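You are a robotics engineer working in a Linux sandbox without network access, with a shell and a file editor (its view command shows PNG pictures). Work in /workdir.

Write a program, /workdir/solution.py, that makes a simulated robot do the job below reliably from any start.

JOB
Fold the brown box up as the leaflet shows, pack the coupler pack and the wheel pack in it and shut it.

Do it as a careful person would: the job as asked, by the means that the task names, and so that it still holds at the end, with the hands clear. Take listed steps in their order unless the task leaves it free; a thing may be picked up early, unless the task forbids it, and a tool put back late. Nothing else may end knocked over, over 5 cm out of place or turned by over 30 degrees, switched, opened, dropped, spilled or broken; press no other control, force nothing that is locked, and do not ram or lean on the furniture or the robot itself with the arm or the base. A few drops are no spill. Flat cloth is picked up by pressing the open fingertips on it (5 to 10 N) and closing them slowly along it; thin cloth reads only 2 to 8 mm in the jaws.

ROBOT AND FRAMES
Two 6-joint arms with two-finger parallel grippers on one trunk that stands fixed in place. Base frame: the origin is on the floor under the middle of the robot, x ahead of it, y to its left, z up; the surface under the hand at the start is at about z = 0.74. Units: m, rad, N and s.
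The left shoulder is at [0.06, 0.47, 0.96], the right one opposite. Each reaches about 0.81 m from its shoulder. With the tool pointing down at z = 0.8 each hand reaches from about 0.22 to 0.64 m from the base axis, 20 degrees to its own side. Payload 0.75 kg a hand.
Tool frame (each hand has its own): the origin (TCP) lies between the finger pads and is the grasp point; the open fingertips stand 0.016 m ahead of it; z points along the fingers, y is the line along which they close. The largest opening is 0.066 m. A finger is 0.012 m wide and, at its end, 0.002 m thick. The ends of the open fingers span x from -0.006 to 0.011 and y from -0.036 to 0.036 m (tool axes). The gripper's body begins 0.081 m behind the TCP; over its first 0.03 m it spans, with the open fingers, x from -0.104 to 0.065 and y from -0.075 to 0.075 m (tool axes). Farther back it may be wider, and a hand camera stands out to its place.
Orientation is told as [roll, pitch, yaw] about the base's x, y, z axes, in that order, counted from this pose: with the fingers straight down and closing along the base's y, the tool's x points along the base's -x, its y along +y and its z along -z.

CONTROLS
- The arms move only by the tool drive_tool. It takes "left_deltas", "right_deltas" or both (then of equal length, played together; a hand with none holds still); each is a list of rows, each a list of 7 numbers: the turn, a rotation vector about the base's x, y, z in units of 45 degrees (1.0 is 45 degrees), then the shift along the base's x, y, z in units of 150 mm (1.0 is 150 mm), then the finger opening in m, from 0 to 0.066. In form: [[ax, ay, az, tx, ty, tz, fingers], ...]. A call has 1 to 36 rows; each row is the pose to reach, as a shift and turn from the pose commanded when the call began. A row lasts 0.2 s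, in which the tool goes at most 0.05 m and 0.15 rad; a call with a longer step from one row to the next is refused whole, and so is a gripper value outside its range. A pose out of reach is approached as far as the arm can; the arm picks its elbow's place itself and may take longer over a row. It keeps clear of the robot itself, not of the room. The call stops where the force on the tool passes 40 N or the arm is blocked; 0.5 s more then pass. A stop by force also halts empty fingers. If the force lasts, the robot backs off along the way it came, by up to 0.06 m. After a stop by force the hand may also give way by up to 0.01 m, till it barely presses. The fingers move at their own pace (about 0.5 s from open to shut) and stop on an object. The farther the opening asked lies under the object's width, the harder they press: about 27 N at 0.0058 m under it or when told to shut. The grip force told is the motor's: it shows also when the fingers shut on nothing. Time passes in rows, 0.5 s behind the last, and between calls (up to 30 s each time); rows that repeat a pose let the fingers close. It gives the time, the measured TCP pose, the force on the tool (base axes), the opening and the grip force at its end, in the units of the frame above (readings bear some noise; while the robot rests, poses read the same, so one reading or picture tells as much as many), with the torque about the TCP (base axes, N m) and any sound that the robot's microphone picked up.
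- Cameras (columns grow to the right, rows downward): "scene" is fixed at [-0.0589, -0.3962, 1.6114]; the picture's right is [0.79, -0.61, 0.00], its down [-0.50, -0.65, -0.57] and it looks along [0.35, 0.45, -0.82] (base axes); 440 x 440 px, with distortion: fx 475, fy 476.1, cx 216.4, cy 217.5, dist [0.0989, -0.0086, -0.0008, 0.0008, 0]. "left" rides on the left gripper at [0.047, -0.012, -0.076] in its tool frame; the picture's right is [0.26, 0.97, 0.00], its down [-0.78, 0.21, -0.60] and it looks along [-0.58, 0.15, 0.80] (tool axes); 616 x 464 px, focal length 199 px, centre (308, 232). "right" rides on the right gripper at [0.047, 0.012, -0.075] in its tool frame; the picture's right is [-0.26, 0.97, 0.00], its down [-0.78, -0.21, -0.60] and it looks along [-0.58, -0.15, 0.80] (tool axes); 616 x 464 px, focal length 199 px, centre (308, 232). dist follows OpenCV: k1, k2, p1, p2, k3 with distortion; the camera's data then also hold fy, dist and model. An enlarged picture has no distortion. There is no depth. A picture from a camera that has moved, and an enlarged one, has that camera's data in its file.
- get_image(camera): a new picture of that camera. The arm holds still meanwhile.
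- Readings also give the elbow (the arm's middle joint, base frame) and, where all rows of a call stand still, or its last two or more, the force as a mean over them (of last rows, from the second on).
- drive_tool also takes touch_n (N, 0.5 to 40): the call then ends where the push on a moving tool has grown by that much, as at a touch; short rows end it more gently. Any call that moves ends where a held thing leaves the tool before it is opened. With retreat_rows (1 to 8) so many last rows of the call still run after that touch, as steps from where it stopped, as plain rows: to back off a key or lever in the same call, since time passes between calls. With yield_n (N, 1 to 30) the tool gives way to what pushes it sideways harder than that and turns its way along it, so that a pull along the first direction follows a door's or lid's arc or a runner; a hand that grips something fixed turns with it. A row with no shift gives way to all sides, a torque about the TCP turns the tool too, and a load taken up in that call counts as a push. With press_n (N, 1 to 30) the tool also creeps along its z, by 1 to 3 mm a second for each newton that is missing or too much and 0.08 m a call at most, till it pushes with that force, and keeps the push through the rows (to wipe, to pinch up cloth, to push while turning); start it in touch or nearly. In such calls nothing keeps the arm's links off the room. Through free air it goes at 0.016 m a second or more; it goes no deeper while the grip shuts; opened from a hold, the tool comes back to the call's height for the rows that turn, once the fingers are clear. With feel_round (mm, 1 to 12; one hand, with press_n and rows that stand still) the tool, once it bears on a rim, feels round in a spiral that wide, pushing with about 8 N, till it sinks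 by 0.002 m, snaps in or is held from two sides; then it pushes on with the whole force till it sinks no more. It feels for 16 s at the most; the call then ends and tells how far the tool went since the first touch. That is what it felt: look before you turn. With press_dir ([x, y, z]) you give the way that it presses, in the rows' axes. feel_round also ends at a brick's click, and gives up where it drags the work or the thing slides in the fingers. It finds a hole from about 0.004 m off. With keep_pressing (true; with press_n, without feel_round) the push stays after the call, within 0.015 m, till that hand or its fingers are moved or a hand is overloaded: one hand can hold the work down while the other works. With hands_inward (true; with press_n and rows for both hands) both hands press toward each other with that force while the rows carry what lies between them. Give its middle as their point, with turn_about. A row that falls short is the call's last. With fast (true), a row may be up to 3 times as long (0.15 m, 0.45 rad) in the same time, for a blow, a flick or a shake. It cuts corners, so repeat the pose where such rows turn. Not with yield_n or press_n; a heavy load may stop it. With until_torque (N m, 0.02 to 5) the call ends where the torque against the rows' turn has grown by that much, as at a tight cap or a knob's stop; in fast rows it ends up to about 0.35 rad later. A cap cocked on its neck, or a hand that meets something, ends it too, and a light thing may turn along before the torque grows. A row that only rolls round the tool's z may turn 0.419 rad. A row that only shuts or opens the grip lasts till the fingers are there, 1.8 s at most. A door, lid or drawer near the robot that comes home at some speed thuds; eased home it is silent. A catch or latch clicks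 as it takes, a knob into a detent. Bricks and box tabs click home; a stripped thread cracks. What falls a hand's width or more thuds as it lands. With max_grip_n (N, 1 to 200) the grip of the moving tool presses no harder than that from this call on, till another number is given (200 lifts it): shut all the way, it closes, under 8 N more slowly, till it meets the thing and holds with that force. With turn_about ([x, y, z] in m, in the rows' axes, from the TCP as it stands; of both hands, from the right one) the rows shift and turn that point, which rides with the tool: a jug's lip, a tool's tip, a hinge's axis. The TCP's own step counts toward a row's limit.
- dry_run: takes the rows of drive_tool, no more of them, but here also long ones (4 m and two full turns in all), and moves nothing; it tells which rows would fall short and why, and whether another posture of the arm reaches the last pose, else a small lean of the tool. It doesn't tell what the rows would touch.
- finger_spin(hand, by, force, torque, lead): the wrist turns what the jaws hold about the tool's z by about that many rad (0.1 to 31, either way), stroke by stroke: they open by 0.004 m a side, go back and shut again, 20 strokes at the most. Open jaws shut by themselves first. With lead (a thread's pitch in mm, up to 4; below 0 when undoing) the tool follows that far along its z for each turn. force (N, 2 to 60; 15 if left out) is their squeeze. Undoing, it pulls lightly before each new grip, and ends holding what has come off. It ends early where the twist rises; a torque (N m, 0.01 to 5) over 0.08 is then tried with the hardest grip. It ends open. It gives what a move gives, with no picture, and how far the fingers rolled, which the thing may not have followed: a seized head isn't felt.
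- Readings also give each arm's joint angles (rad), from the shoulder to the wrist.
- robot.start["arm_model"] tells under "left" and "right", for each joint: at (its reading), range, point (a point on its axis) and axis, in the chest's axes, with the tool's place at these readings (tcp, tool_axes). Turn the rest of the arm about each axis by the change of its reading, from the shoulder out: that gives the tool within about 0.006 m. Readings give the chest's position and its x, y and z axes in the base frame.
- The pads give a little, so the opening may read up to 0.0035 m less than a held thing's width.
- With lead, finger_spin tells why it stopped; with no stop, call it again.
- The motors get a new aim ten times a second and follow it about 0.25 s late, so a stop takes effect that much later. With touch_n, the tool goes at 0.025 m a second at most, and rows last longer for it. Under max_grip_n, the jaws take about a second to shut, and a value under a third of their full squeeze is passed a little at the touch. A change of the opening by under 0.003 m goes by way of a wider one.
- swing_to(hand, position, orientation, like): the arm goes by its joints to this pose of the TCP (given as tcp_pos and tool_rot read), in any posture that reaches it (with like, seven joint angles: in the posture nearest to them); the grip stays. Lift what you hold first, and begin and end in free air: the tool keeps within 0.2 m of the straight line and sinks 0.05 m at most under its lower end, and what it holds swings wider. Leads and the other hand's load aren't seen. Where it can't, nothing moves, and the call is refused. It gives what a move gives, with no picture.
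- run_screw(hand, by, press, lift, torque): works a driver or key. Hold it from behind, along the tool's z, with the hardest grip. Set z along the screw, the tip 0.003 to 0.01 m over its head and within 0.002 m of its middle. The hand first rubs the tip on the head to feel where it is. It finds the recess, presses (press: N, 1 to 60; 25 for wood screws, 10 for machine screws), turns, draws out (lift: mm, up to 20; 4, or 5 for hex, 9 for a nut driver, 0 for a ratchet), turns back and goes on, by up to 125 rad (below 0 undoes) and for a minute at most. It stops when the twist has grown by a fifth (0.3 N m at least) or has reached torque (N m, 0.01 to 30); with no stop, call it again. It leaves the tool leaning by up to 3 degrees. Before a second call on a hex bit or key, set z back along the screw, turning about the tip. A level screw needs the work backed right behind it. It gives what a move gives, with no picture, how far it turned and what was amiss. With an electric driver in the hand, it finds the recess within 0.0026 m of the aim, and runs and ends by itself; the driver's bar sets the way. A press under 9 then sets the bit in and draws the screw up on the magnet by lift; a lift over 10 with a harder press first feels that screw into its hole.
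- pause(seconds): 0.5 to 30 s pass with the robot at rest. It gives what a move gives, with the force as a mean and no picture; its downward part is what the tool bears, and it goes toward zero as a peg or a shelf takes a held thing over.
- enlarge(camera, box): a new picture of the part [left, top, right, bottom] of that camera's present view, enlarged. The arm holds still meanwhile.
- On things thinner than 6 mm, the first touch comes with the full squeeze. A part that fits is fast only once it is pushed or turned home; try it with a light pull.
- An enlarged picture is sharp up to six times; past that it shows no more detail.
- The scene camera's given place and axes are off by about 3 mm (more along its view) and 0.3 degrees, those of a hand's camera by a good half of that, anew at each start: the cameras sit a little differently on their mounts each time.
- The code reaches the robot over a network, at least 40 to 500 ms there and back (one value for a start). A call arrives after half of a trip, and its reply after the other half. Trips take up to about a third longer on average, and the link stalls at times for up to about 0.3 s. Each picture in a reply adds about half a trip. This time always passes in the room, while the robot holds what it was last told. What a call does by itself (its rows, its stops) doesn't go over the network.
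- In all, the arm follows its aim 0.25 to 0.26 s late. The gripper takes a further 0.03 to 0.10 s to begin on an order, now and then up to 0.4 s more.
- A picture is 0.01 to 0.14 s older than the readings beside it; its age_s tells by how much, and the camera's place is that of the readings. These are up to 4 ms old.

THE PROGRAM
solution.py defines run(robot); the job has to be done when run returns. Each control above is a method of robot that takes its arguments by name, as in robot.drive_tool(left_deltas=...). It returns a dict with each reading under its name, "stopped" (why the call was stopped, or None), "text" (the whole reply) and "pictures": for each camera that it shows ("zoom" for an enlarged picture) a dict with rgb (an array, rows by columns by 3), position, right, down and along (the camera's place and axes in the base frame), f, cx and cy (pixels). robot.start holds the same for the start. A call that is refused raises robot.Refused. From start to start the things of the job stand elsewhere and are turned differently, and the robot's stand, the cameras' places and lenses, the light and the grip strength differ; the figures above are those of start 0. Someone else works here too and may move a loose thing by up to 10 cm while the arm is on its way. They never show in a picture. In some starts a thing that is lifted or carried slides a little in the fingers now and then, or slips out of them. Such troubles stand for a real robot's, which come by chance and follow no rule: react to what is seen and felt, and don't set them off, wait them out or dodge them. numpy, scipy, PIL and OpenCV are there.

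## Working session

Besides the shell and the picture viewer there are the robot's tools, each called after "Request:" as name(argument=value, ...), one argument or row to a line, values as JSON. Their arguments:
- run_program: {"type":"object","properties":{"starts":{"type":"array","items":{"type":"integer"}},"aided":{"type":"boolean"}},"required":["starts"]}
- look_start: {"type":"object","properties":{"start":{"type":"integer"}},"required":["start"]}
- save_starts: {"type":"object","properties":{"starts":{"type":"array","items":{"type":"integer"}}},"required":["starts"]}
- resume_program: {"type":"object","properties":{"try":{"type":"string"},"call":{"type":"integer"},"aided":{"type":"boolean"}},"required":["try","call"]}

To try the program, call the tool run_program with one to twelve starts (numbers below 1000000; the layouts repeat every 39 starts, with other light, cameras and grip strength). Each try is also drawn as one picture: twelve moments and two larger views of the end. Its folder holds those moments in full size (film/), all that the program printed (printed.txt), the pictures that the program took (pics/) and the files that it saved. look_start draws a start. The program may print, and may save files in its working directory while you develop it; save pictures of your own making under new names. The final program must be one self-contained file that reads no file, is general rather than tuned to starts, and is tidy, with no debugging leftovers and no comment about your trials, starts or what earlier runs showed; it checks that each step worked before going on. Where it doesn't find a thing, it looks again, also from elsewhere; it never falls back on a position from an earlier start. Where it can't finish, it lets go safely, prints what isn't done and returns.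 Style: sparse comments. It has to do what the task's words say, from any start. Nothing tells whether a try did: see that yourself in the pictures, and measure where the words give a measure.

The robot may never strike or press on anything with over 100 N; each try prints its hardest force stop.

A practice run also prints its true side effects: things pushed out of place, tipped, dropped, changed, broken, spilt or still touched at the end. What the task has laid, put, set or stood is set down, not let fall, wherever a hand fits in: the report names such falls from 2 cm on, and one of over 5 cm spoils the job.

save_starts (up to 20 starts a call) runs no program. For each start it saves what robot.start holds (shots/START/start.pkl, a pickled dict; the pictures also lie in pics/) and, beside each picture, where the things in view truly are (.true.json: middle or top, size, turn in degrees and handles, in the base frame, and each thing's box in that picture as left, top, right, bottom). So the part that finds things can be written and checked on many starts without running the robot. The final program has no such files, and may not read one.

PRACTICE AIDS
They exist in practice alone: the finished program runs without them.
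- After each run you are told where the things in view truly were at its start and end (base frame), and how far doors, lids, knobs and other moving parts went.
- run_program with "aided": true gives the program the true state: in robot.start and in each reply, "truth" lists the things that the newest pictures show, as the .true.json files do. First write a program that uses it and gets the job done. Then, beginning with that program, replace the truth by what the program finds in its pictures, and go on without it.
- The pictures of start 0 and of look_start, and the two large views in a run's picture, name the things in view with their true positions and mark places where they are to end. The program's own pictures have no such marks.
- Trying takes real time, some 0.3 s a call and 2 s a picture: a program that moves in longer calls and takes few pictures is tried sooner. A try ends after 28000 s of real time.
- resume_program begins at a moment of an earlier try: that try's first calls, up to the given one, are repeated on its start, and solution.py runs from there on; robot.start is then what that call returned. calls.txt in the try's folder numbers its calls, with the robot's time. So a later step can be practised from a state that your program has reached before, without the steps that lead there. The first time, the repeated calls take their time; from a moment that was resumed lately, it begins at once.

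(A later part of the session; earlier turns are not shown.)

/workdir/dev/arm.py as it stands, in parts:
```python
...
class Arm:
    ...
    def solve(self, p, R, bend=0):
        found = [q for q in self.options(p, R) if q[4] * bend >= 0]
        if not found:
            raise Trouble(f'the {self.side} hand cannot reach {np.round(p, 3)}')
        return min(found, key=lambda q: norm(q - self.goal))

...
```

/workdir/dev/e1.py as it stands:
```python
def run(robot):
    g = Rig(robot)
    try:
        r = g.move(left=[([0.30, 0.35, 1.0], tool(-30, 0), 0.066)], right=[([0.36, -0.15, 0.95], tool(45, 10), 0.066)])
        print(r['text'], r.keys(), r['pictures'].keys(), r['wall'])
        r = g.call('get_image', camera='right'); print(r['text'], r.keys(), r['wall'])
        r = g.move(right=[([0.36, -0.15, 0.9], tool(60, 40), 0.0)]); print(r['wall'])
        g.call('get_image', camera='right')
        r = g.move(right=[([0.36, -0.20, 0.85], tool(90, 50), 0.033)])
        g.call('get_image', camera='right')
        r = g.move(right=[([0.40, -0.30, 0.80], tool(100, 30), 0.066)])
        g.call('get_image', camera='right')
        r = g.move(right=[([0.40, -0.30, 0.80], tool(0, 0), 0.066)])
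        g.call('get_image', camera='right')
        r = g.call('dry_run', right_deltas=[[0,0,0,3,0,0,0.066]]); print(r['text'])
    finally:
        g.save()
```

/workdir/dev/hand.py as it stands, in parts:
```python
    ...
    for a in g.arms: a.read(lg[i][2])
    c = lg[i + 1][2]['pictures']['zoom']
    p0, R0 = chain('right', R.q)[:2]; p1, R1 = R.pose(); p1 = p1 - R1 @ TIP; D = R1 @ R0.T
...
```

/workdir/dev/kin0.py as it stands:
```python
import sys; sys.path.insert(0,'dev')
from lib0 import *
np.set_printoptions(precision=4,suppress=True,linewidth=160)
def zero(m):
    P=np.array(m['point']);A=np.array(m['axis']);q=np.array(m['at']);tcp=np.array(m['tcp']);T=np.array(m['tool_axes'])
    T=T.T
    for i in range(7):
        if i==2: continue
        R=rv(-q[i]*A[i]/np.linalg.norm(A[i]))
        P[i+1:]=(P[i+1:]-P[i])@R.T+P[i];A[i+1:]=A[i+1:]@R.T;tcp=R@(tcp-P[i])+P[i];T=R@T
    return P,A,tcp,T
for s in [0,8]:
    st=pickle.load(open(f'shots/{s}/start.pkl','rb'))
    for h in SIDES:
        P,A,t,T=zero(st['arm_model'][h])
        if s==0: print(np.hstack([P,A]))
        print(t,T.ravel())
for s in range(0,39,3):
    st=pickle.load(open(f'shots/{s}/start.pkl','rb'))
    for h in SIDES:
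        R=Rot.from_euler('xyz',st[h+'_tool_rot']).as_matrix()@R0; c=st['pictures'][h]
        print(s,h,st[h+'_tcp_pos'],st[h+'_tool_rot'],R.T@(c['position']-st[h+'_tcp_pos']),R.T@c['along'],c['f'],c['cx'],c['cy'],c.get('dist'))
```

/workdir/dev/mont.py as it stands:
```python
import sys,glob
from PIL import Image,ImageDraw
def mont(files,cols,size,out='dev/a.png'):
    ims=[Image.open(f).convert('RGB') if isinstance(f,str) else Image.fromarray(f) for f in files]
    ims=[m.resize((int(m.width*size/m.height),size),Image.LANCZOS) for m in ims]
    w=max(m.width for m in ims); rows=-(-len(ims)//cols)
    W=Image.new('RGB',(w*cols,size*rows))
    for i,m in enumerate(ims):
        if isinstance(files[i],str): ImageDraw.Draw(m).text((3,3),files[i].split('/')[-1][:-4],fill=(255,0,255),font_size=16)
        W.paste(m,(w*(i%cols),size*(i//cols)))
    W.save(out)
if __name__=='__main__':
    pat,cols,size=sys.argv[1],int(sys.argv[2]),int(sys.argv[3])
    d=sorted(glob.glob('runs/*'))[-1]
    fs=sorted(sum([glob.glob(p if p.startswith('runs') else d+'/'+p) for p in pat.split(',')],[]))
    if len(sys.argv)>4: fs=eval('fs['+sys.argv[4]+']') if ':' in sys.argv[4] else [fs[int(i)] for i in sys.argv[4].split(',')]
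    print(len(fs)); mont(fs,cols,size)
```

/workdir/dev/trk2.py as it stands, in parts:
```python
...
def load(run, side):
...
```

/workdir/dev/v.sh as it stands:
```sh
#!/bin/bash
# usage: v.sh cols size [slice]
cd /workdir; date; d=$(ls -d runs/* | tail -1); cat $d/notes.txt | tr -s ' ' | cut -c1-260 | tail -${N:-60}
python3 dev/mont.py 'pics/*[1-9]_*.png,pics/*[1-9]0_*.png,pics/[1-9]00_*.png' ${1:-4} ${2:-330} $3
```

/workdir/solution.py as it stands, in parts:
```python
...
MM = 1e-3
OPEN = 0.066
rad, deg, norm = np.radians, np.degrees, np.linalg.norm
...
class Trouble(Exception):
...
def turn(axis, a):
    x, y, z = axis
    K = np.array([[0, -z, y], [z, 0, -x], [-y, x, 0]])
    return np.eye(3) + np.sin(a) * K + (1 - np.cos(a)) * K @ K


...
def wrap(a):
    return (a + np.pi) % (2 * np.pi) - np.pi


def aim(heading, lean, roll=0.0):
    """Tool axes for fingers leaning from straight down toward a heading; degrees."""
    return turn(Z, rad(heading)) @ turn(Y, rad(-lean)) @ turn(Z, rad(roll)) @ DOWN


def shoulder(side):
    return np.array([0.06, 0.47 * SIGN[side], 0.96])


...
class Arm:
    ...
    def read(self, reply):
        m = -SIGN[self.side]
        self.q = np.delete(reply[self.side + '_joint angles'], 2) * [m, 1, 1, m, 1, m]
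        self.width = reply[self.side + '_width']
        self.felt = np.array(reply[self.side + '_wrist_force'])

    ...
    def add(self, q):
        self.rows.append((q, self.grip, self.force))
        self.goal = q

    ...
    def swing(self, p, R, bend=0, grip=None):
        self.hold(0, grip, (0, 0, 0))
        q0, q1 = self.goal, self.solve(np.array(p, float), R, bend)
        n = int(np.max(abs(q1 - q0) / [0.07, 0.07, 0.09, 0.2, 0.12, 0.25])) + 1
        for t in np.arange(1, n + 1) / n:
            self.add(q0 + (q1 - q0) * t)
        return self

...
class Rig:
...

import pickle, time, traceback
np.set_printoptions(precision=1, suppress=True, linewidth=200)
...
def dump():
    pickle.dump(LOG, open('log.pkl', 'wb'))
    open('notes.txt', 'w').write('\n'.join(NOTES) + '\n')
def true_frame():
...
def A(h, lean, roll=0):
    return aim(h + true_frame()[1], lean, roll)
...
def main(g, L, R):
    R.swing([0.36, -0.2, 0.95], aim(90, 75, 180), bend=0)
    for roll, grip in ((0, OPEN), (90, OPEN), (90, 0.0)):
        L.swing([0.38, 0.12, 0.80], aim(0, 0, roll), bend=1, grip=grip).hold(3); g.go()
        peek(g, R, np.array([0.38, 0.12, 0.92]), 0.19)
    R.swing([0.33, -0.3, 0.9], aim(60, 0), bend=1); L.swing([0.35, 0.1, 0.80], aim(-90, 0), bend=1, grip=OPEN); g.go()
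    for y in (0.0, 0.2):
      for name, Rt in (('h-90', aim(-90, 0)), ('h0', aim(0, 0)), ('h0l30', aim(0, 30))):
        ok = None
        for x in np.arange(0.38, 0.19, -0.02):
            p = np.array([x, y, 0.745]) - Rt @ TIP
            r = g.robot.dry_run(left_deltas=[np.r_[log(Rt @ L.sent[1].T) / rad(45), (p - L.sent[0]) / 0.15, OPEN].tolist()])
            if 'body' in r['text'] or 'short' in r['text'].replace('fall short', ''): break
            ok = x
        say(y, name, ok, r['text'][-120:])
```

View /workdir/dev/ov12.png

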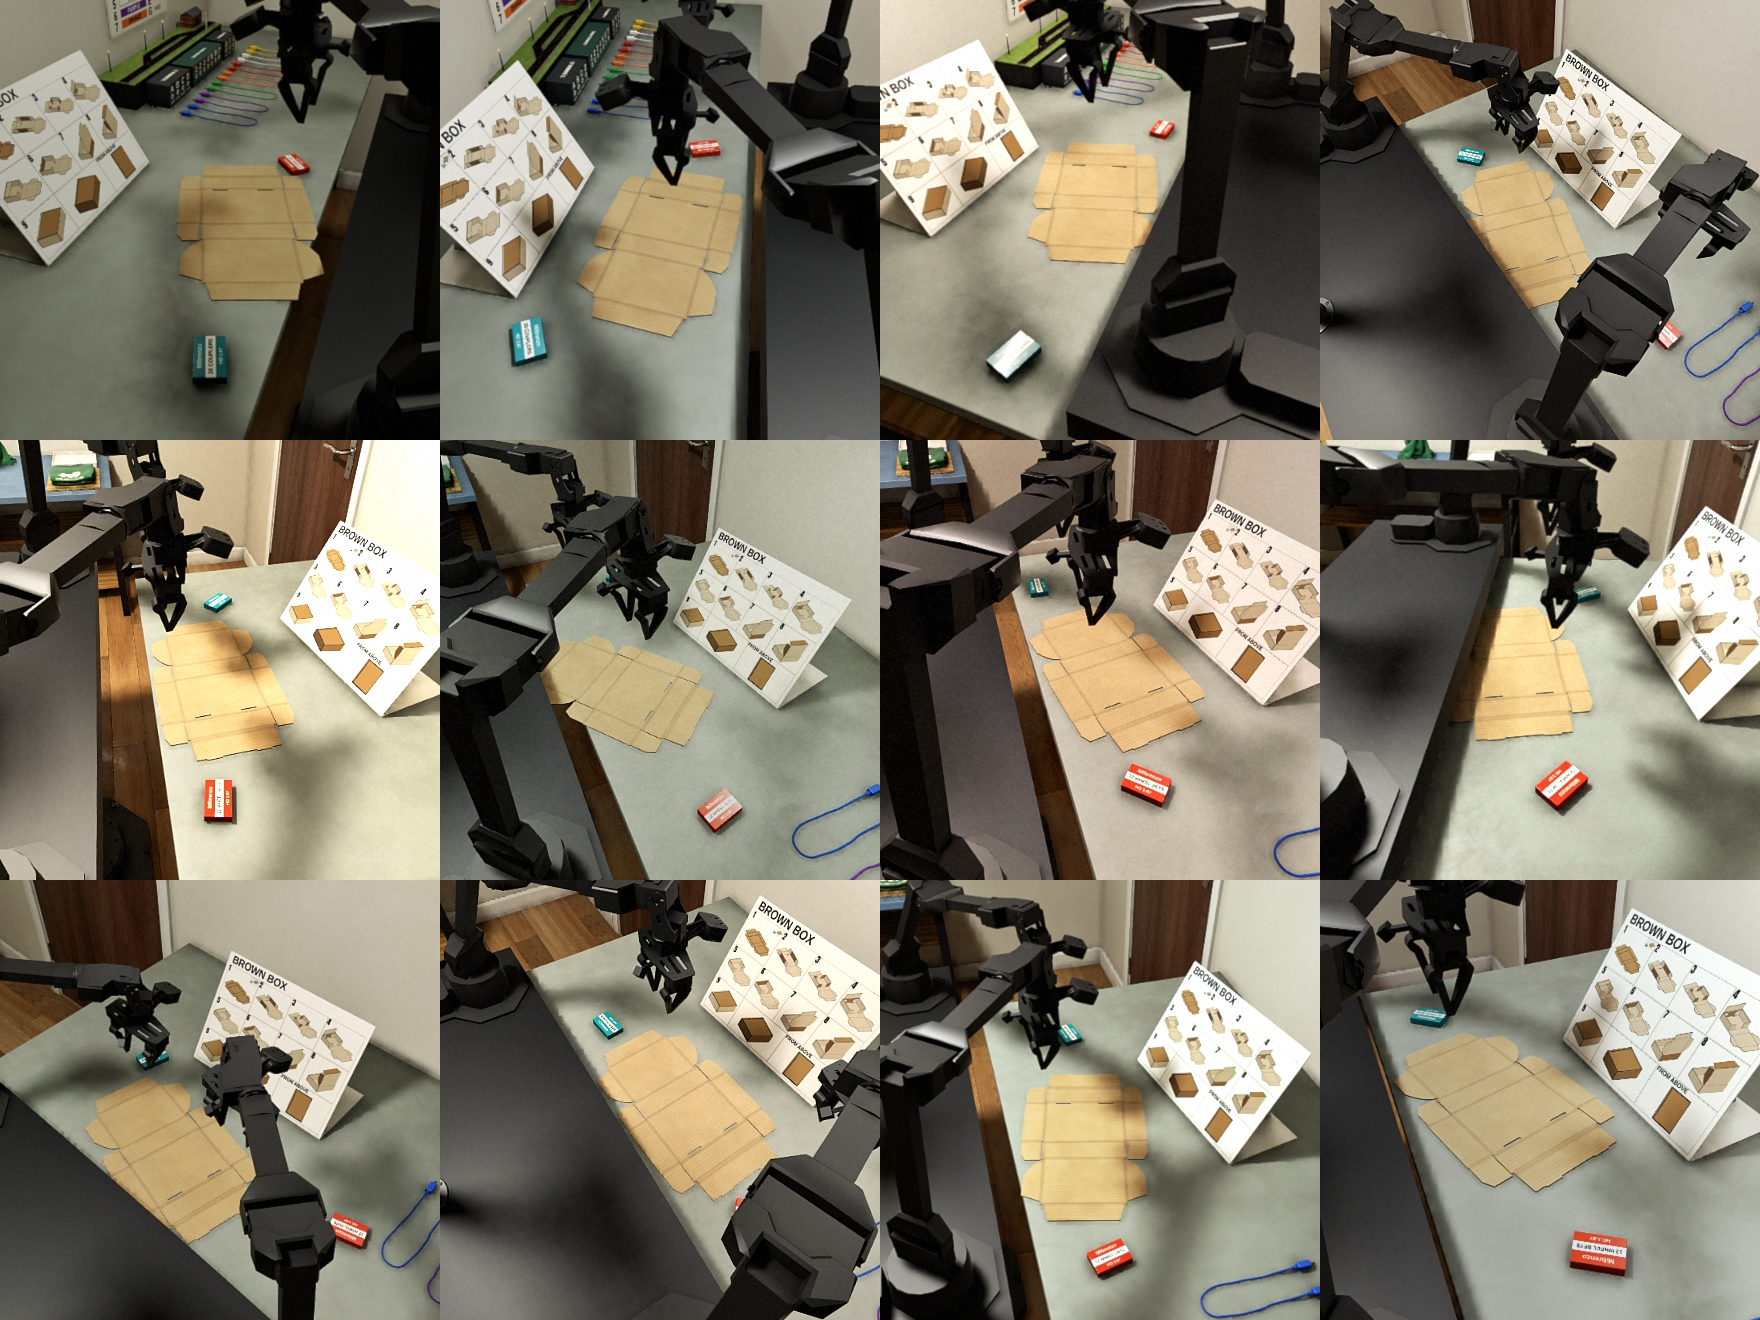

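```bash
cd /workdir && python3 dev/top.py | tail -1
```

```text
platform edge 0.16700000000000004 0.8500000000000001
```

View /workdir/dev/a.png

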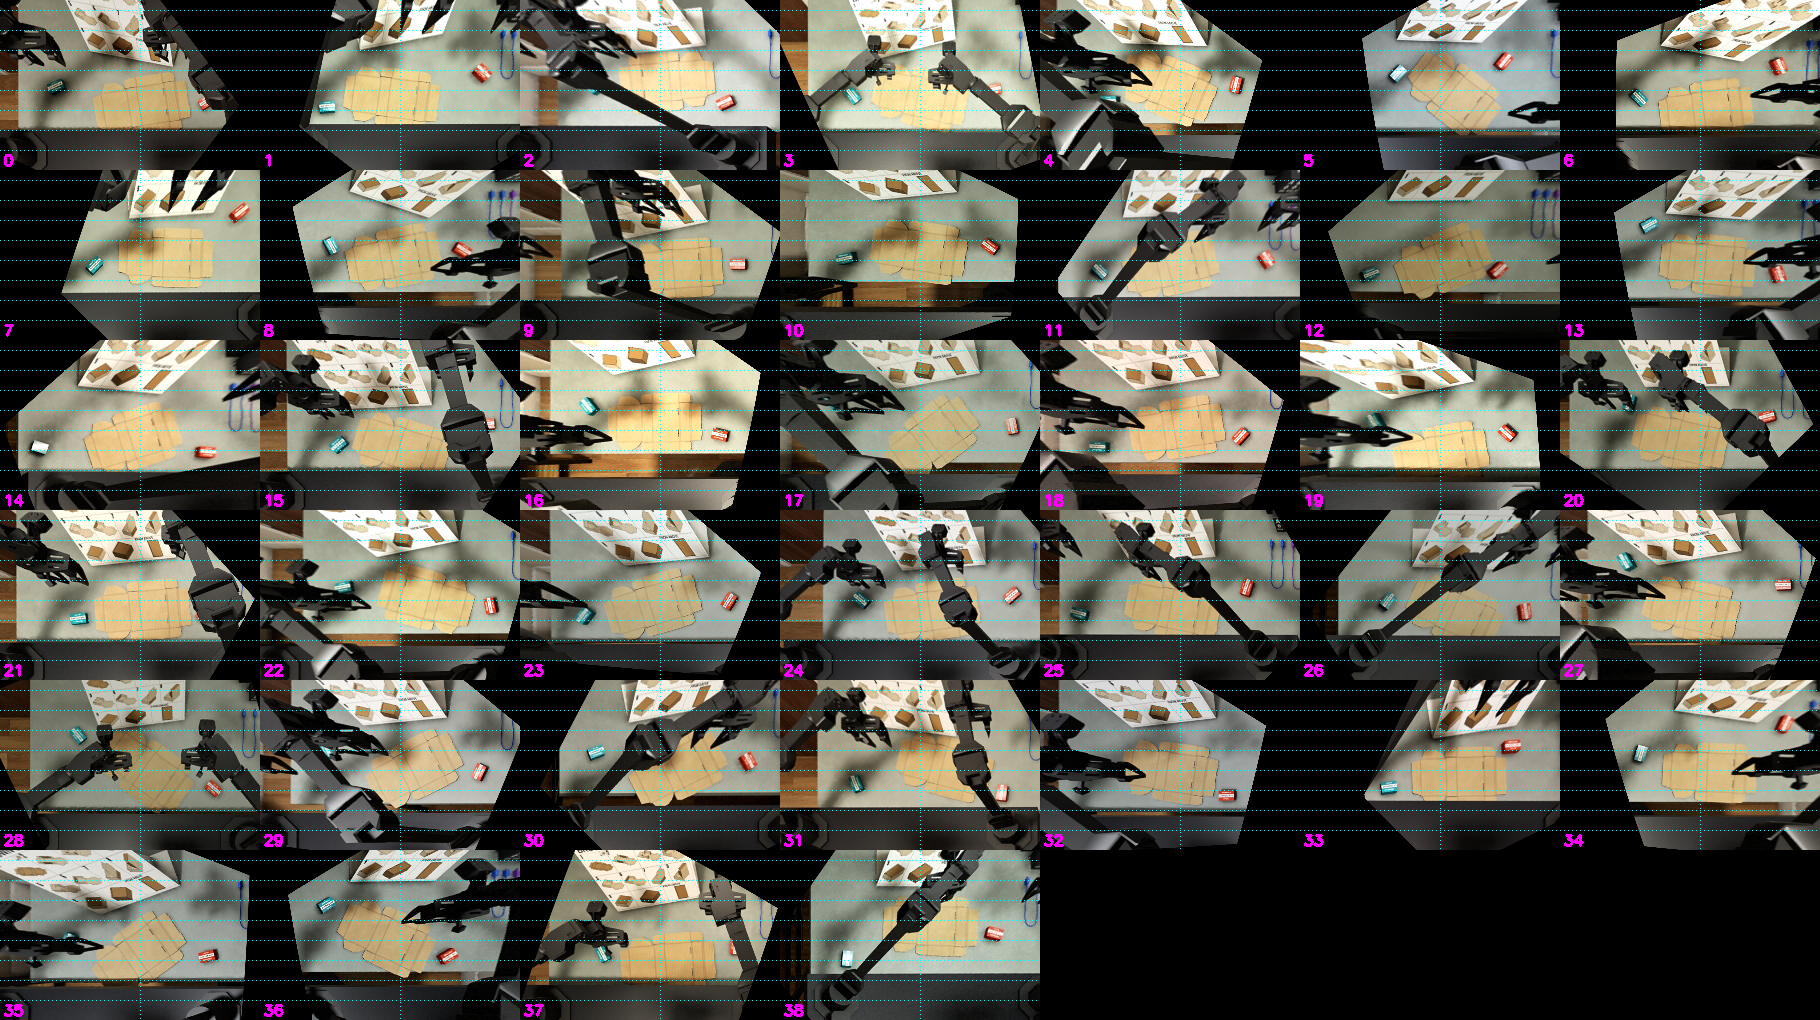

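```bash
cd /workdir && mkdir -p dev/old && mv dev/e?.py dev/cal[3-7].py dev/trk*.py dev/kin0.py dev/hand.py dev/old/ && cat > dev/box.py <<'EOF'


TABLE = 0.74
SIDE_U, EAR_V, FRONT_V, BACK_V, LID_V, WING_U, FLAP_V = 96.6, 65.7, -69.2, 69.1, 120.1, 92.0, 248.1


def both_halves(half):
    return half + [(-u, v) for u, v in half[::-1]]


def cut_blank():
    """name: (parent, point on the crease, outward direction, outline); mm, v toward the lid."""
    panels = {
        'floor': (None, (0, 0), (1, 0), both_halves([(SIDE_U, FRONT_V), (SIDE_U, BACK_V)])),
        'front': ('floor', (0, FRONT_V), (0, -1), both_halves([(97.5, -120.2), (97.5, FRONT_V)])),
        'top': ('front', (0, -120.2), (0, -1), both_halves([(93.2, -126.9), (93.5, -120.2)])),
        'inner': ('top', (0, -126.9), (0, -1),
                  both_halves([(37, -174), (37, -177), (70, -177), (70, -174), (91, -174), (93.2, -126.9)])),
        'back': ('floor', (0, BACK_V), (0, 1), both_halves([(96.3, BACK_V), (96.3, LID_V)])),
        'lid': ('back', (0, LID_V), (0, 1), both_halves([(WING_U, LID_V), (WING_U, FLAP_V)])),
        'flap': ('lid', (0, FLAP_V), (0, 1), both_halves([(86.5, FLAP_V), (75, 290)])),
    }
    for s, name in ((1, 'far'), (-1, 'near')):
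        def flip(points, e=1):
            return [(s * u, e * v) for u, v in points][::s * e]
        panels[name + ' side'] = ('floor', (s * SIDE_U, 0), (s, 0),
                                  flip([(SIDE_U, -EAR_V), (146.8, -EAR_V), (146.8, EAR_V), (SIDE_U, EAR_V)]))
        for e, end in ((-1, ' front ear'), (1, ' back ear')):
            panels[name + end] = (name + ' side', (0, e * EAR_V), (0, e),
                                  flip([(99.5, EAR_V), (145, EAR_V), (145, 104), (135.5, 124), (99.5, 124)], e))
        panels[name + ' wing'] = ('lid', (s * WING_U, 0), (s, 0),
                                  flip([(WING_U, 127), (104, 131), (118, 144), (134.5, 173), (134.5, 224), (WING_U, 241)]))
    return panels


PANELS = cut_blank()
FLANK = {1: 'far', -1: 'near'}


class Box:
    """Where the box lies and how far each crease is bent. Its u axis always points away from the robot."""

    def __init__(self, x, y, yaw, mirror):
        self.place, self.mirror = np.array([x, y, yaw], float), mirror
        self.angle = dict.fromkeys(PANELS, 0.0)

    def axes(self):
        return turn(Z, self.place[2]) * [1, self.mirror, 1]

    def world(self, p):
        return np.asarray(p) * MM @ self.axes().T + [*self.place[:2], TABLE]

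    def local(self, p):
        return (np.asarray(p) - [*self.place[:2], TABLE]) @ self.axes() / MM

    def tool(self, R):
        return self.axes() @ R * [1, self.mirror, 1]

    def frames(self):
        out = {None: (np.eye(3), np.zeros(3))}
        for name, (parent, at, way, _) in PANELS.items():
            R0, t0 = out[parent]
            R, at = turn((way[1], -way[0], 0), rad(self.angle[name])), np.array([*at, 1.5])
            out[name] = R0 @ R, t0 + R0 @ (at - R @ at)
        return out


class Hand:
    """An arm steered in the box's frame, in mm."""

    def __init__(self, arm, box):
        self.arm, self.box = arm, box

    def pose(self, planned=False):
        p, R = self.arm.pose(self.arm.goal if planned else None)
        return self.box.local(p), self.box.axes().T @ R * [1, self.box.mirror, 1]

    def hold(self, n=1, grip=None, force=None):
        self.arm.hold(n, grip if grip is None else min(grip * MM, OPEN), force if force is None else self.box.axes() @ force)
        return self

    def line(self, p, R=None, step=20, grip=None, force=None):
        self.hold(0, grip, force)
        self.arm.line(self.box.world(p), R if R is None else self.box.tool(R), step * MM)
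        return self

    def shift(self, by, **how):
        return self.line(self.pose(True)[0] + by, **how)

    def rise(self, z=85, grip=None):
        p = self.pose(True)[0]
        return self.line([p[0], p[1], z], grip=grip, force=(0, 0, 0)) if p[2] < z - 3 else self

    def over(self, p, R, grip=None, z=85):
        """Travel above the work to a point over p."""
        self.rise(z).hold(0, grip)
        self.arm.swing(self.box.world([p[0], p[1], max(z, p[2])]), self.box.tool(R), 1)
        return self

    def press(self, p, R, force=18, grip=0):
        p = np.array(p, float)
        return self.over(p, R, grip).line(p + 10 * Z).line(p, step=4).hold(1, force=-force * Z)
EOF
cat > dev/job.py <<'EOF'


def tipped(R, out, angle):
    """Tool axes turned the way a panel that points along `out` turns as it folds."""
    return turn(np.cross(out, Z), rad(angle)) @ R


def polar(out, angle, r):
    return r * (out * np.cos(rad(angle)) + Z * np.sin(rad(angle)))


class Job:
    def __init__(self, robot):
        self.rig = Rig(robot)

    def take_sides(self, box):
        self.box = box
        self.rear, self.fore = [Hand(arm, box) for arm in self.rig.arms[::box.mirror]]

    def go(self, **how):
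        if not self.rig.go(**how):
            raise Trouble('a hand was stopped on its way')

    def park(self, *hands):
        for hand in hands or (self.fore, self.rear):
            if hand is self.fore:
                hand.over((0, -110, 130), aim(90, 30), 66)
            else:
                hand.over((0, 190, 130), aim(-90, 30), 66)

    def pry(self, hand, name, hinge, out, length, R, tilt):
        """Pinch a lying panel between its free edge and the card behind its crease, and tilt it up."""
        angle = self.box.angle[name]
        heel = hinge - 12 * out + 2 * Z
        span = 12 + length * np.cos(rad(angle))
        wide = min(66, span + 4)

        def at(tilt, width):
            return heel + polar(out, tilt, width / 2), tipped(R, out, tilt)
        hand.press(*at(-3, wide), force=14, grip=wide)
        self.go()
        hand.line(*at(-2, span), grip=span - 7, force=-20 * Z)
        self.go()
        for t in np.linspace(2, tilt, int(tilt / 5) + 1):
            hand.line(*at(t, span - 1), grip=span - 7 - 3.2 * (t > 9) - 3.2 * (t > 28))
        self.go()
        self.peek(hand)
        self.rig.call('pause', seconds=4)
        hand.hold(2, grip=wide, force=(0, 0, 0)).shift(50 * Z)

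    def sweep(self, hand, name, hinge, out, length, R, top, seconds):
        """Push a panel round its crease with the outer finger."""
        angle = self.box.angle[name]
        centre = hinge - 33 * out + 1.5 * Z
        low = max(5, length * np.sin(rad(angle)) - 14)
        start = centre + (length * np.cos(rad(angle)) + 7) * out + low * Z
        hand.over(start, R, 66).line(start, step=12)
        self.go()
        r = length - 11
        for a in np.linspace(angle, top, int((top - angle) / 9) + 1):
            edge = polar(out, a, length)
            tip = edge - 2 * out + (np.clip(edge[2] - 14, low, r) - edge[2]) * Z if a < 90 else polar(out, a, r)
            hand.line(centre + tip, force=polar(out, a + 90, 1 + a / 45))
        self.go()
        self.peek(hand)
        self.rig.call('pause', seconds=seconds)
        hand.line(centre + polar(out, 100, r), force=(0, 0, 0)).line(centre + polar(out, 60, r + 5)).rise()

    def fold_side(self, s):
        name, out = FLANK[s] + ' side', s * X
        hinge = np.array([s * SIDE_U, -35, 0])
        R = aim(90, 10 if s > 0 else 3)
        for _ in range(4):
            if self.box.angle[name] > 14:
                break
            self.pry(self.fore, name, hinge, out, 50.2, R, 20 if self.box.angle[name] < 3 else 38)
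            self.park(self.fore)
            self.look(self.fore)
        self.rear.press((-s * 45, 48, 3), aim(-90, 30))
        self.go()
        self.sweep(self.fore, name, hinge, out, 50.2, R, 138, 10)
        self.park()
        self.look()

    def fold_ear(self, s, e):
        hand = self.fore if e < 0 else self.rear
        hinge, R = np.array([s * SIDE_U, e * EAR_V, 26]), aim(-90 * e, 0)
        grasp = 34 * e * Y
        lean = 40 * np.cos(rad(self.box.angle[FLANK[s] + ' side'])) * s * X
        hand.over(hinge + grasp + lean, R, 36).line(hinge + grasp + lean).line(hinge + grasp, grip=0).hold(2)
        for a in np.linspace(0, 150, 16):
            T = turn(Z, rad(a) * s * e)
            hand.line(hinge + T @ grasp, T @ R)
        self.go()
        self.peek(hand)
        self.rig.call('pause', seconds=6)
        for a in np.linspace(150, 90, 6):
            T = turn(Z, rad(a) * s * e)
            hand.line(hinge + T @ grasp, T @ R)
        hand.hold(2, grip=30).rise()

    def fold_ears(self):
        for e in (-1, 1):
            hand, other = (self.fore, self.rear) if e < 0 else (self.rear, self.fore)
            other.press((0, 190, 3) if e < 0 else (0, -150, 3), aim(90 * e, 20), grip=66)
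            self.go()
            for s in (1, -1):
                self.fold_ear(s, e)
            self.park()
            self.look()
EOF
cat > dev/dbg.py <<'EOF'

import pickle, time, traceback, base64, zlib, io
np.set_printoptions(precision=1, suppress=True, linewidth=200)
LOG, TRUTH, NOTES, SNAP = [], {}, [], {}
TN = {'far side': 'right side', 'near side': 'left side', 'far front ear': 'right front ear', 'near front ear': 'left front ear', 'far back ear': 'right back ear', 'near back ear': 'left back ear', 'front': 'front wall', 'top': 'wall top', 'inner': 'inner wall', 'back': 'back wall', 'lid': 'lid', 'far wing': 'right lid wing', 'near wing': 'left lid wing', 'flap': 'lid flap'}
SHORT = {k: ''.join(w[0] for w in k.split()) if ' ' in k else k for k in TN}
LAST = {}
JOB = []
def say(*a):
    NOTES.append(' '.join(str(x) for x in a))
def true_box(T):
    b = T.get('brown box')
    if not b: return None
    m = 1 if abs(b['yaw']) < 90 else -1
    box = Box(*b['centre'][:2], wrap(rad(b['yaw'] + 90 - 90 * m)), m)
    box.seen = set(); A, Bw = [np.array([0, 0, 1.5])], [b['centre']]
    ts = {}
    for k, n in TN.items():
        if m < 0: n = n.replace('right', '#').replace('left', 'right').replace('#', 'left')
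        t = TRUTH.get('brown box ' + n)
        if t: box.angle[k] = t['now']
        if 'brown box ' + n in T: box.seen.add(k); ts[k] = t
    F = box.frames()
    for k, t in ts.items():
        if 'ear' not in k and (PANELS[k][0] == 'floor' or PANELS[k][0] in ts):
            R, o = F[PANELS[k][0]]; A.append(R @ [PANELS[k][1][0], 184.1 if 'wing' in k else PANELS[k][1][1], 1.5] + o); Bw.append(t['pivot'])
    if len(A) > 3 and not b['tilt']:
        a, w = box.world(A)[:, :2], np.array(Bw)[:, :2]; a0, w0 = a - a.mean(0), w - w.mean(0)
        box.place[2] += np.clip((a0[:, 0] * w0[:, 1] - a0[:, 1] * w0[:, 0]).sum() / (a0 ** 2).sum(), -0.009, 0.009)
        box.place[:2] += np.clip((w - box.world(A)[:, :2]).mean(0), -0.0005, 0.0005)
    box.tilt = b['tilt']
    return box
def truth_line(reply):
    T = {t['name']: t for t in reply.get('truth', [])}
    TRUTH.update(T)
    b = true_box(T)
    if not b: return ''
    LAST['box'] = b
    ch = [k for k in TN if k in b.seen and abs(b.angle[k] - LAST.get(k, 0)) > 1.2]
    LAST.update({k: b.angle[k] for k in ch})
    return f"{b.place[0] * 1000:.0f} {b.place[1] * 1000:.0f} {deg(b.place[2]):.1f} " + (f't{b.tilt} ' if b.tilt else '') + ' '.join(f'{SHORT[k]}={b.angle[k]:.0f}' for k in ch)
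_call = Rig.call
def call(self, name, **args):
    r = _call(self, name, **args)
    LOG.append((name, args, r, {a.side: {k: v for k, v in vars(a).items() if k != 'rows'} for a in self.arms}))
    odd = [l[:130] for l in r['text'].split('\n') if not l.startswith(('left_', 'right_', 'chest', 'clock', 'taken', 'stops so far')) and 'joints allow' not in l]
    f = lambda v: ','.join(f'{x:.0f}' for x in v)
    if r['pictures']:
        say(' ', len(LOG) + BASE, 'pic', args['camera'][0], truth_line(r))
    elif odd or name != 'pause' and len(args.get('left_deltas', args.get('right_deltas', []))) < 36:
        say(len(LOG) + BASE, f"t{r.get('clock'):.0f}", *[f"{a.side[0]}: e {f((a.pose()[0] - a.pose(a.goal)[0]) * 1000)} F {f(a.felt)} w{a.width * 1000:.1f}/{r[a.side + '_grasp_force']:.0f}" + (' BRANCH' if abs(a.q - a.goal).max() > 0.6 else '') for a in self.arms if a.side + '_deltas' in args], *odd)
    return r
Rig.call = call
def snapshot(job):
    SNAP[len(LOG) + BASE] = pickle.dumps(([{k: v for k, v in vars(a).items()} for a in job.rig.arms], vars(job.box), {k: v for k, v in vars(job).items() if k not in ('rig', 'box', 'fore', 'rear')}, {k: v for k, v in LAST.items() if k != 'box'}, TRUTH))
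def mark(job, name):
    job.go(); job.rig.call('pause', seconds=0.5); snapshot(job); say('== MARK', name, len(LOG) + BASE)
def peek(self, hand):
    self.go()
    self.rig.call('get_image', camera=hand.arm.side if hand else 'scene')
Job.peek = peek
def true_look(self, *hands):
    self.go()
    for h in hands or (self.fore, self.rear):
        self.peek(h)
        if not hasattr(self.rig.robot, 'mock'):
            self.box.place = LAST['box'].place; self.box.angle.update(LAST['box'].angle)
def zoom(job, p=(0, 30, 30), r=0.2):
    job.go()
    c = job.scene; d = job.box.world(p) - c['position']; z = d @ c['along']
    u, v, k = c['cx'] + c['f'] * (d @ c['right']) / z, c['cy'] + c['f'] * (d @ c['down']) / z, c['f'] * r / z
    job.rig.call('enlarge', camera='scene', box=[int(max(0, u - k)), int(max(0, v - k)), int(min(440, u + k)), int(min(440, v + k))])
Job.zoom = zoom
def run(robot):
    job = Job(robot); JOB.append(job)
    try:
        if STATE:
            arms, box, rest, last, truth = pickle.loads(zlib.decompress(base64.b64decode(STATE)))
            for a, d in zip(job.rig.arms, arms): vars(a).update(d)
            b = Box(0, 0, 0, 1); vars(b).update(box); job.take_sides(b); vars(job).update(rest); LAST.update(last); TRUTH.update(truth)
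        else:
            say(truth_line(robot.start))
            job.scene = {k: v for k, v in robot.start['pictures']['scene'].items() if k != 'rgb'}
        main(job)
    except Exception:
        say('Traceback', traceback.format_exc()[-700:])
    pickle.dump(LOG, open('log.pkl', 'wb')); pickle.dump(SNAP, open('snap.pkl', 'wb'))
    open('notes.txt', 'w').write('\n'.join(NOTES) + '\n')
def start1(job):
    L, R = job.rig.arms
    L.offset = np.array([-0.0086, -0.0135, 0.0005, 0.0183, 0.0012, 0.0028]); L.base = np.array([0.0041, -0.0033, -0.002]); L.flex[2] = 0.0045
    R.offset = np.array([-0.0085, -0.0049, -0.013, 0.0221, 0.0285, 0.0211]); R.base = np.array([0.0074, 0.0027, -0.001]); R.flex[2] = 0.007
    b = LAST['box']; job.take_sides(Box(*b.place, b.mirror))
EOF
cat > dev/build.py <<'EOF'
#!/usr/bin/env python3
"""build.py [run:call]  -> solution.py from parts + dev/main.py, then mock"""
import sys, pickle, base64, zlib, os, glob
os.chdir('/workdir')
src = ''.join(open(f'dev/{n}.py').read() for n in ('arm', 'box', 'eye', 'job', 'dbg') if os.path.exists(f'dev/{n}.py'))
state, base, arg = '', 0, sys.argv[1] if len(sys.argv) > 1 else '1'
if ':' in arg:
    d, k = arg.split(':'); base = int(k); d = glob.glob(f'runs/{int(d):03d}_*')[0] if d.isdigit() else 'runs/' + d
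    state = base64.b64encode(zlib.compress(pickle.load(open(d + '/snap.pkl', 'rb'))[base])).decode()
    arg = d.split('start')[1]; print('resume', d, base)
open('solution.py', 'w').write(src + f'BASE = {base}\nSTATE = {state!r}\n' + open('dev/main.py').read())
if '-n' not in sys.argv: os.system(f'python3 dev/mock.py {int(arg) % 39}')
EOF
chmod +x dev/build.py
cat > dev/mock.py <<'EOF'
import sys, pickle, os, json, glob, numpy as np
from scipy.spatial import cKDTree
os.makedirs('/tmp/mock', exist_ok=True)
S = {}; exec(compile(open('/workdir/solution.py').read(), '/workdir/solution.py', 'exec'), S)
src = sys.argv[1] if len(sys.argv) > 1 else '1'
start = pickle.load(open(f'/workdir/shots/{src}/start.pkl', 'rb'))
start['truth'] = sum([json.load(open(f))['things'] for f in glob.glob(f'/workdir/shots/{src}/pics/*.true.json')], [])
os.chdir('/tmp/mock')
def blk(x0, x1, y, d0, d1):
    return np.array(np.meshgrid(*[np.linspace(a, b, int(abs(b - a) / 11) + 2) for a, b in ((x0, x1), (-y, y), (-d0, -d1))])).reshape(3, -1).T
BODY = np.vstack([blk(-30, 22, 75, 92, 120), blk(-117, -70, 21, 108, 152), blk(-70, -30, 20, 130, 150), blk(38, 62, 25, 86, 108), blk(-38, 22, 22, 120, 160), blk(-35, 35, 35, 160, 235)])
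def cloud(a, q, w):
    p, R = a.pose(q); f = [(x * (4 + 0.39 * min(d, 62)), s * (w * 500 + t * (2 + 0.37 * min(d, 62))), -d) for d in range(15, 91, 12) for x in (-1, 0, 1) for s in (-1, 1) for t in (0.15, 1)]
    P = S['chain'](a.side, q)[2]
    return p + np.vstack([f, BODY]) * 1e-3 @ R.T, np.linspace(P[4], P[2], 14)
WORST = {}
def check(rig):
    n = max(len(a.rows) for a in rig.arms)
    seq = [([r[:2] for r in a.rows] + [(a.goal, a.grip)] * n)[:n] for a in rig.arms]
    who = [f.name for f in S['traceback'].extract_stack() if f.filename.endswith('solution.py') and f.name not in ('run', 'go', 'main', 'peek', 'true_look', 'look')]
    ln = [f.lineno for f in S['traceback'].extract_stack() if f.filename.endswith('solution.py') and f.name not in ('run', 'go', 'peek', 'true_look', 'look')][-1]
    w = {}
    for i in range(n):
        (A, fa), (B, fb) = [cloud(a, *s[i]) for a, s in zip(rig.arms, seq)]
        ta, tb = cKDTree(A), cKDTree(B); P = np.vstack([A, B])
        v = dict(hands=min(ta.query(B)[0].min(), ta.query(fb)[0].min() - 0.035, tb.query(fa)[0].min() - 0.035) - 0.02,
                 table=P[:, 2].min() - 0.742, platform=np.maximum(P[:, 0] - 0.178, P[:, 2] - 0.86).min(),
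                 leaf55=(0.55 - (P[:, 0] - 0.36 * (P[:, 2] - 0.74)))[(P[:, 2] < 1.02) & (abs(P[:, 1]) < 0.3)].min(initial=1),
                 stretch=min(0.598 - np.linalg.norm(f[0] - S['shoulder'](a.side)) for f, a in zip((fa, fb), rig.arms)),
                 sing=(min(abs(s[i][0][4]) for s in seq) - 0.17) / 10)
        for k, x in v.items():
            if x < w.get(k, (0,))[0]: w[k] = (x, i)
    if w: WORST[f"{'/'.join(who)}:{ln} " + ' '.join(f'{k} {x * 1000:.0f}@{i}/{n}' for k, (x, i) in w.items())] = 1
go = S['Rig'].go
def go2(self, **how): check(self); return go(self, **how)
S['Rig'].go = go2
class Mock:
    Refused = RuntimeError
    mock = True
    def __init__(s): s.start = start; s.t = 0
    def reply(s):
        r = dict(start); r.update(pictures={}, text='', stopped=None, clock=round(s.t, 1))
        for a in S['JOB'][0].rig.arms:
            m = -S['SIGN'][a.side]
            r[a.side + '_joint angles'] = np.insert(a.goal * [m, 1, 1, m, 1, m], 2, 0); r[a.side + '_width'] = a.grip
        return r
    def drive_tool(s, **a):
        s.t += 0.2 * len(a.get('left_deltas', a.get('right_deltas'))) + 0.7
        return s.reply()
    def pause(s, seconds): s.t += seconds; return s.reply()
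    def get_image(s, camera, **a): return dict(pictures={camera: start['pictures'].get(camera)}, text='', truth=[])
    enlarge = get_image
m = Mock()
S['run'](m)
t = open('notes.txt').read()
print('\n'.join(WORST))
print(t[t.index('Traceback'):][-600:] if 'Traceback' in t else f'mock ok, {m.t:.0f} s')
EOF
cat > dev/main.py <<'EOF'
Job.look = true_look
def main(job):
    start1(job)
    job.park(); job.look()
    job.slide(0.38, -0.01, 0)
    mark(job, 'placed')
    job.fold_side(1); job.fold_side(-1)
    mark(job, 'sides')
    job.fold_ears()
    mark(job, 'ears')
EOF
cat >> dev/job.py <<'EOF'

    def slide(self, x, y, yaw):
        """Press on both ends of the blank and slide it over the table."""
        spots = [(self.fore, (0, -100, 3), aim(90, 20)), (self.rear, (0, 180, 3), aim(-90, 20))]
        for hand, p, R in spots:
            hand.press(p, R, force=8)
        self.go()
        old, new = self.box.place, np.array([x, y, yaw])
        n = int(max(norm((new - old)[:2]) / 0.008, abs(new - old)[2] / 0.04)) + 1
        for t in np.arange(1, n + 1) / n:
            self.box.place = old + (new - old) * t
            for hand, p, R in spots:
                hand.line(p, R)
        self.go()
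        self.park()
        self.look()
EOF
dev/build.py
```

```text
fold_side/sweep:378 hands -8@14/16
fold_side:397 hands -12@1/13
^^^^^^^^^^^^^^^^^^^^^^^^
  File "/workdir/solution.py", line 296, in line
    self.arm.line(self.box.world(p), R if R is None else self.box.tool(R), step * MM)
    ~~~~~~~~~~~~~^^^^^^^^^^^^^^^^^^^^^^^^^^^^^^^^^^^^^^^^^^^^^^^^^^^^^^^^^^^^^^^^^^^^
  File "/workdir/solution.py", line 140, in line
    self.add(self.solve(p0 + (p - p0) * t, exp(spin * t) @ R0))
             ~~~~~~~~~~^^^^^^^^^^^^^^^^^^^^^^^^^^^^^^^^^^^^^^^
  File "/workdir/solution.py", line 120, in solve
    raise Trouble(f'the {self.side} hand cannot reach {np.round(p, 3)}')
Trouble: the right hand cannot reach [ 0.3 -0.   0.8]
```

```bash
cd /workdir && python3 - <<'EOF'
s=open('dev/dbg.py').read()
s=s.replace("""    except Exception:
        say('Traceback', traceback.format_exc()[-700:])""","""    except Exception as e:
        tb = traceback.extract_tb(e.__traceback__)
        say('Traceback', ' '.join(f'{f.name}:{f.lineno}' for f in tb), '|', ([f.line for f in tb if f.name not in ('line', 'solve', 'swing', 'over', 'press', 'shift', 'rise', 'go')] or [''])[-1], '|', repr(e), *[a.goal.round(2).tolist() for a in job.rig.arms])""")
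open('dev/dbg.py','w').write(s)
EOF
dev/build.py
```

```text
fold_side/sweep:378 hands -8@14/16
fold_side:397 hands -12@1/13
Traceback run:524 main:545 fold_ears:422 fold_ear:407 line:296 line:140 solve:120 | hand.line(hinge + T @ grasp, T @ R) | Trouble('the right hand cannot reach [ 0.3 -0.   0.8]') [-0.59, 0.54, 1.96, -0.62, 0.52, 1.48] [1.06, 0.68, 1.52, -0.02, 0.92, -2.98]
```

```bash
cd /workdir && python3 - <<'EOF'
s=open('dev/box.py').read()
s=s.replace("""    def hold(self, n=1, grip=None, force=None):
        self.arm.hold""","""    def follows(self, path):
        \"\"\"Whether the arm can pass through these poses without changing posture.\"\"\"
        try:
            q = np.array([self.arm.solve(self.box.world(p), self.box.tool(R), 1) for p, R in path])
        except Trouble:
            return False
        return np.all(abs(np.diff(q, axis=0)) < 1.5) and np.all(abs(q[:, 5]) < 2.85)

    def hold(self, n=1, grip=None, force=None):
        self.arm.hold""")
open('dev/box.py','w').write(s)
s=open('dev/job.py').read()
a=s.index("    def fold_ear(");b=s.index("    def fold_ears")
s=s[:a]+'''    def fold_ear(self, s, e):
        hand = self.fore if e < 0 else self.rear
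        hinge = np.array([s * SIDE_U, e * EAR_V, 26])
        for heading in (-90 * e, 90 * e):
            path = [(hinge + turn(Z, rad(a)) @ Y * 34 * e, aim(heading + a, 0)) for a in np.linspace(0, 150 * s * e, 16)]
            if hand.follows(path):
                break
        p, R = path[0]
        lean = 40 * np.cos(rad(self.box.angle[FLANK[s] + ' side'])) * s * X
        hand.over(p + lean, R, 36).line(p + lean).line(p, grip=0).hold(2)
        for p, R in path:
            hand.line(p, R)
        self.peek(hand)
        self.rig.call('pause', seconds=6)
        for p, R in path[:8:-1]:
            hand.line(p, R)
        hand.hold(2, grip=30).rise()

'''+s[b:]
s=s.replace("self.rear.press((-s * 45, 48, 3), aim(-90, 30))","self.rear.press((-s * 45, 48, 3), aim(-90, 28, 180))")
open('dev/job.py','w').write(s)
EOF
dev/build.py
```

```text
fold_side:405 hands -10@1/19
fold_ears/fold_ear:419 platform -2@30/67
fold_ears/fold_ear:419 stretch -0@16/55
fold_ears/fold_ear:419 platform -2@30/66 hands -10@64/66
fold_ears:433 hands -11@1/29
mock ok, 305 s
```

```bash
cd /workdir && sed -i 's/aim(90 \* e, 20), grip=66/aim(90 * e, 30), grip=66/; s/^        hand.line(centre + polar(out, 100, r), force=(0, 0, 0)).line(centre + polar(out, 60, r + 5)).rise()/&\n        self.rig.sync()/; s/^        hand.hold(2, grip=30).rise()/&\n        self.rig.sync()/' dev/job.py && dev/build.py; sed -i 's/tail -${N:-60}/tail -${N:-90}/' dev/v.sh
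```

```text
fold_ears/fold_ear:420 platform -2@30/67
fold_ears/fold_ear:420 stretch -0@16/55
fold_ears/fold_ear:420 platform -2@30/66
mock ok, 309 s
```

Request:
run_program(
  starts=[1],
  aided=true,
)

```text
start 1: the program ran to its end; ended at 117 s after 48 calls; force stops 0; side effects: none; picture: runs/023_start1/film.png
truly, at the start (base frame, m): brown box middle [0.357, -0.009, 0.741], turned -8.0 degrees; coupler pack middle [0.313, 0.369, 0.748], turned 94.0 degrees; brown box inside top [0.357, -0.008, 0.743], turned -8.0 degrees; wheel pack middle [0.481, -0.398, 0.748], turned 45.0 degrees; brown box inner wall middle [0.337, -0.16, 0.741], turned to -0.0 degrees (shut 90.0, open 0.0); brown box right front ear middle [0.465, -0.12, 0.741], turned to -0.0 degrees (shut 90.0, open 0.0); brown box wall top middle [0.34, -0.132, 0.741], turned to -0.0 degrees (shut 90.0, open 0.0); brown box front wall middle [0.344, -0.103, 0.741], turned to -0.0 degrees (shut 90.0, open 0.0); brown box back wall middle [0.37, 0.084, 0.741], turned to -0.0 degrees (shut 90.0, open 0.0); brown box lid middle [0.382, 0.173, 0.741], turned to -0.0 degrees (shut 90.0, open 0.0); brown box right side middle [0.478, -0.026, 0.741], turned to 0.0 degrees (shut 90.0, open 0.0); brown box left back ear middle [0.249, 0.1, 0.741], turned to 0.0 degrees (shut 90.0, open 0.0); brown box left lid wing middle [0.272, 0.191, 0.741], turned to 0.0 degrees (shut 90.0, open 0.0); brown box left front ear middle [0.223, -0.087, 0.741], turned to -0.0 degrees (shut 90.0, open 0.0); brown box lid flap middle [0.393, 0.257, 0.741], turned to 0.0 degrees (shut 90.0, open 0.0); brown box left side middle [0.236, 0.007, 0.741], turned to 0.0 degrees (shut 90.0, open 0.0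)
truly, at the end (base frame, m): brown box middle [0.364, -0.016, 0.741], turned -4.0 degrees; coupler pack middle [0.313, 0.369, 0.748], turned 94.0 degrees; brown box inside top [0.364, -0.015, 0.743], turned -4.0 degrees; wheel pack middle [0.481, -0.398, 0.748], turned 45.0 degrees; brown box left side middle [0.242, -0.008, 0.742], turned to 0.1 degrees (shut 90.0, open 0.0); brown box left front ear middle [0.236, -0.103, 0.742], turned to 0.2 degrees (shut 90.0, open 0.0); brown box front wall middle [0.358, -0.111, 0.742], turned to 0.0 degrees (shut 90.0, open 0.0); brown box left back ear middle [0.249, 0.086, 0.742], turned to 0.3 degrees (shut 90.0, open 0.0); brown box wall top middle [0.356, -0.14, 0.742], turned to 0.5 degrees (shut 90.0, open 0.0); brown box lid middle [0.376, 0.167, 0.742], turned to -0.0 degrees (shut 90.0, open 0.0); brown box lid flap middle [0.382, 0.252, 0.742], turned to 0.1 degrees (shut 90.0, open 0.0); brown box inner wall middle [0.354, -0.168, 0.742], turned to -0.0 degrees (shut 90.0, open 0.0); brown box back wall middle [0.37, 0.078, 0.742], turned to 0.0 degrees (shut 90.0, open 0.0); brown box right lid wing middle [0.487, 0.163, 0.742], turned to 0.2 degrees (shut 90.0, open 0.0); brown box left lid wing middle [0.266, 0.178, 0.742], turned to 0.1 degrees (shut 90.0, open 0.0); brown box right back ear middle [0.492, 0.07, 0.742], turned to 0.1 degrees (shut 90.0, open 0.0)
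truly, parts that move: brown box inner wall turns from 90 (shut) to 0 (open) degrees: -0 at the start, -0 to -0 on the way, -0 at the end; brown box right front ear turns from 90 (shut) to 0 (open) degrees: -0 at the start, -0 to 0.3 on the way, 0.3 at the end; brown box wall top turns from 90 (shut) to 0 (open) degrees: -0 at the start, -0 to 0.7 on the way, 0.5 at the end; brown box front wall turns from 90 (shut) to 0 (open) degrees: -0 at the start, -0.1 to 0.2 on the way, 0 at the end; brown box back wall turns from 90 (shut) to 0 (open) degrees: -0 at the start, -0.1 to 0.1 on the way, 0 at the end; brown box lid turns from 90 (shut) to 0 (open) degrees: -0 at the start, -0.1 to 0.1 on the way, -0 at the end; brown box right side turns from 90 (shut) to 0 (open) degrees: 0 at the start, 0 to 1.4 on the way, 0.1 at the end; brown box left back ear turns from 90 (shut) to 0 (open) degrees: 0 at the start, 0 to 0.3 on the way, 0.3 at the end
```

```bash
cd /workdir && dev/v.sh 6 200
```

```text
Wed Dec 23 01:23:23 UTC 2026
357 -9 -7.6 
1 t4 l: e 1,-0,-4 F 8,-4,-4 w66.0/0 r: e -1,0,-4 F 6,5,-3 w66.0/0
 2 pic r 357 -9 -7.7 
 3 pic l 357 -9 -7.7 
4 t7 l: e 2,-2,2 F -1,4,26 w0.0/23 r: e -0,2,2 F 0,0,19 w0.0/23
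5 t9 l: e 6,1,2 F 8,-2,6 w0.0/23 r: e -7,5,2 F -14,-6,20 w0.0/24
6 t11 l: e 2,-0,-3 F 7,-5,-3 w66.0/0 r: e 0,-1,-5 F 7,6,-3 w66.0/0
 7 pic r 378 -8 -2.6 
 8 pic l 378 -8 -2.6 
== MARK placed 9
10 t17 r: e -2,1,1 F 10,8,21 w66.0/0
11 t18 r: e -1,-2,1 F 13,13,11 w58.5/10
12 t20 r: e -5,-4,-0 F 10,11,11 w50.8/0
 13 pic r 374 -11 -2.7 
15 t28 r: e -1,0,-5 F 7,6,-3 w65.8/0
 16 pic r 372 -9 -3.0 
17 t33 r: e -0,1,1 F 8,6,22 w65.6/0
18 t34 r: e -3,0,1 F 13,13,12 w54.2/0
19 t35 r: e -6,-3,-0 F 10,11,12 w50.3/0
 20 pic r 372 -11 -3.2 
22 t44 r: e 1,0,-5 F 7,6,-3 w66.0/0
 23 pic r 369 -11 -3.4 
24 t49 r: e -1,2,0 F 5,4,21 w66.0/0
25 t50 r: e -4,1,1 F 12,12,11 w54.6/0
26 t52 r: e -7,-3,-1 F 10,11,11 w50.7/0
 27 pic r 368 -13 -3.6 
29 t60 r: e 1,-0,-4 F 6,6,-3 w65.6/0
 30 pic r 366 -12 -3.6 
31 t65 r: e -1,1,1 F 8,6,22 w66.0/0
32 t66 r: e -3,-0,1 F 12,13,11 w54.4/0
33 t68 r: e -7,-3,-1 F 9,11,10 w50.5/0
 34 pic r 367 -15 -3.2 
36 t76 r: e 2,0,-4 F 7,6,-3 w66.0/0
 37 pic r 363 -15 -3.8 
39 t85 l: e 1,-3,3 F -2,6,26 w0.0/24
40 t90 r: e -2,3,-1 F 2,2,3 w66.0/0
41 t94 r: e -8,-1,-7 F 8,10,-4 w66.0/0
 42 pic r 365 -18 -3.8 
45 t114 l: e 0,-0,-4 F 8,-5,-4 w66.0/0 r: e -1,-1,-4 F 6,5,-3 w66.0/0
 46 pic r 364 -16 -3.8 
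 47 pic l 364 -16 -3.8 
48 t117 r: e 0,0,14 F -0,0,3 w66.0/0 right hand out of reach, approached as far as the arm can: row 12 (row 12: the arm would meet the robot's body; short by 0.006 m a
Traceback run:535 main:554 fold_side:399 pry:363 go:344 | self.go() | Trouble('a hand was stopped on its way') [-0.51, 0.23, 1.97, -0.69, 0.77, 1.5] [1.17, 0.64, 1.64, -0.08, 0.77, -0.4]
15
```

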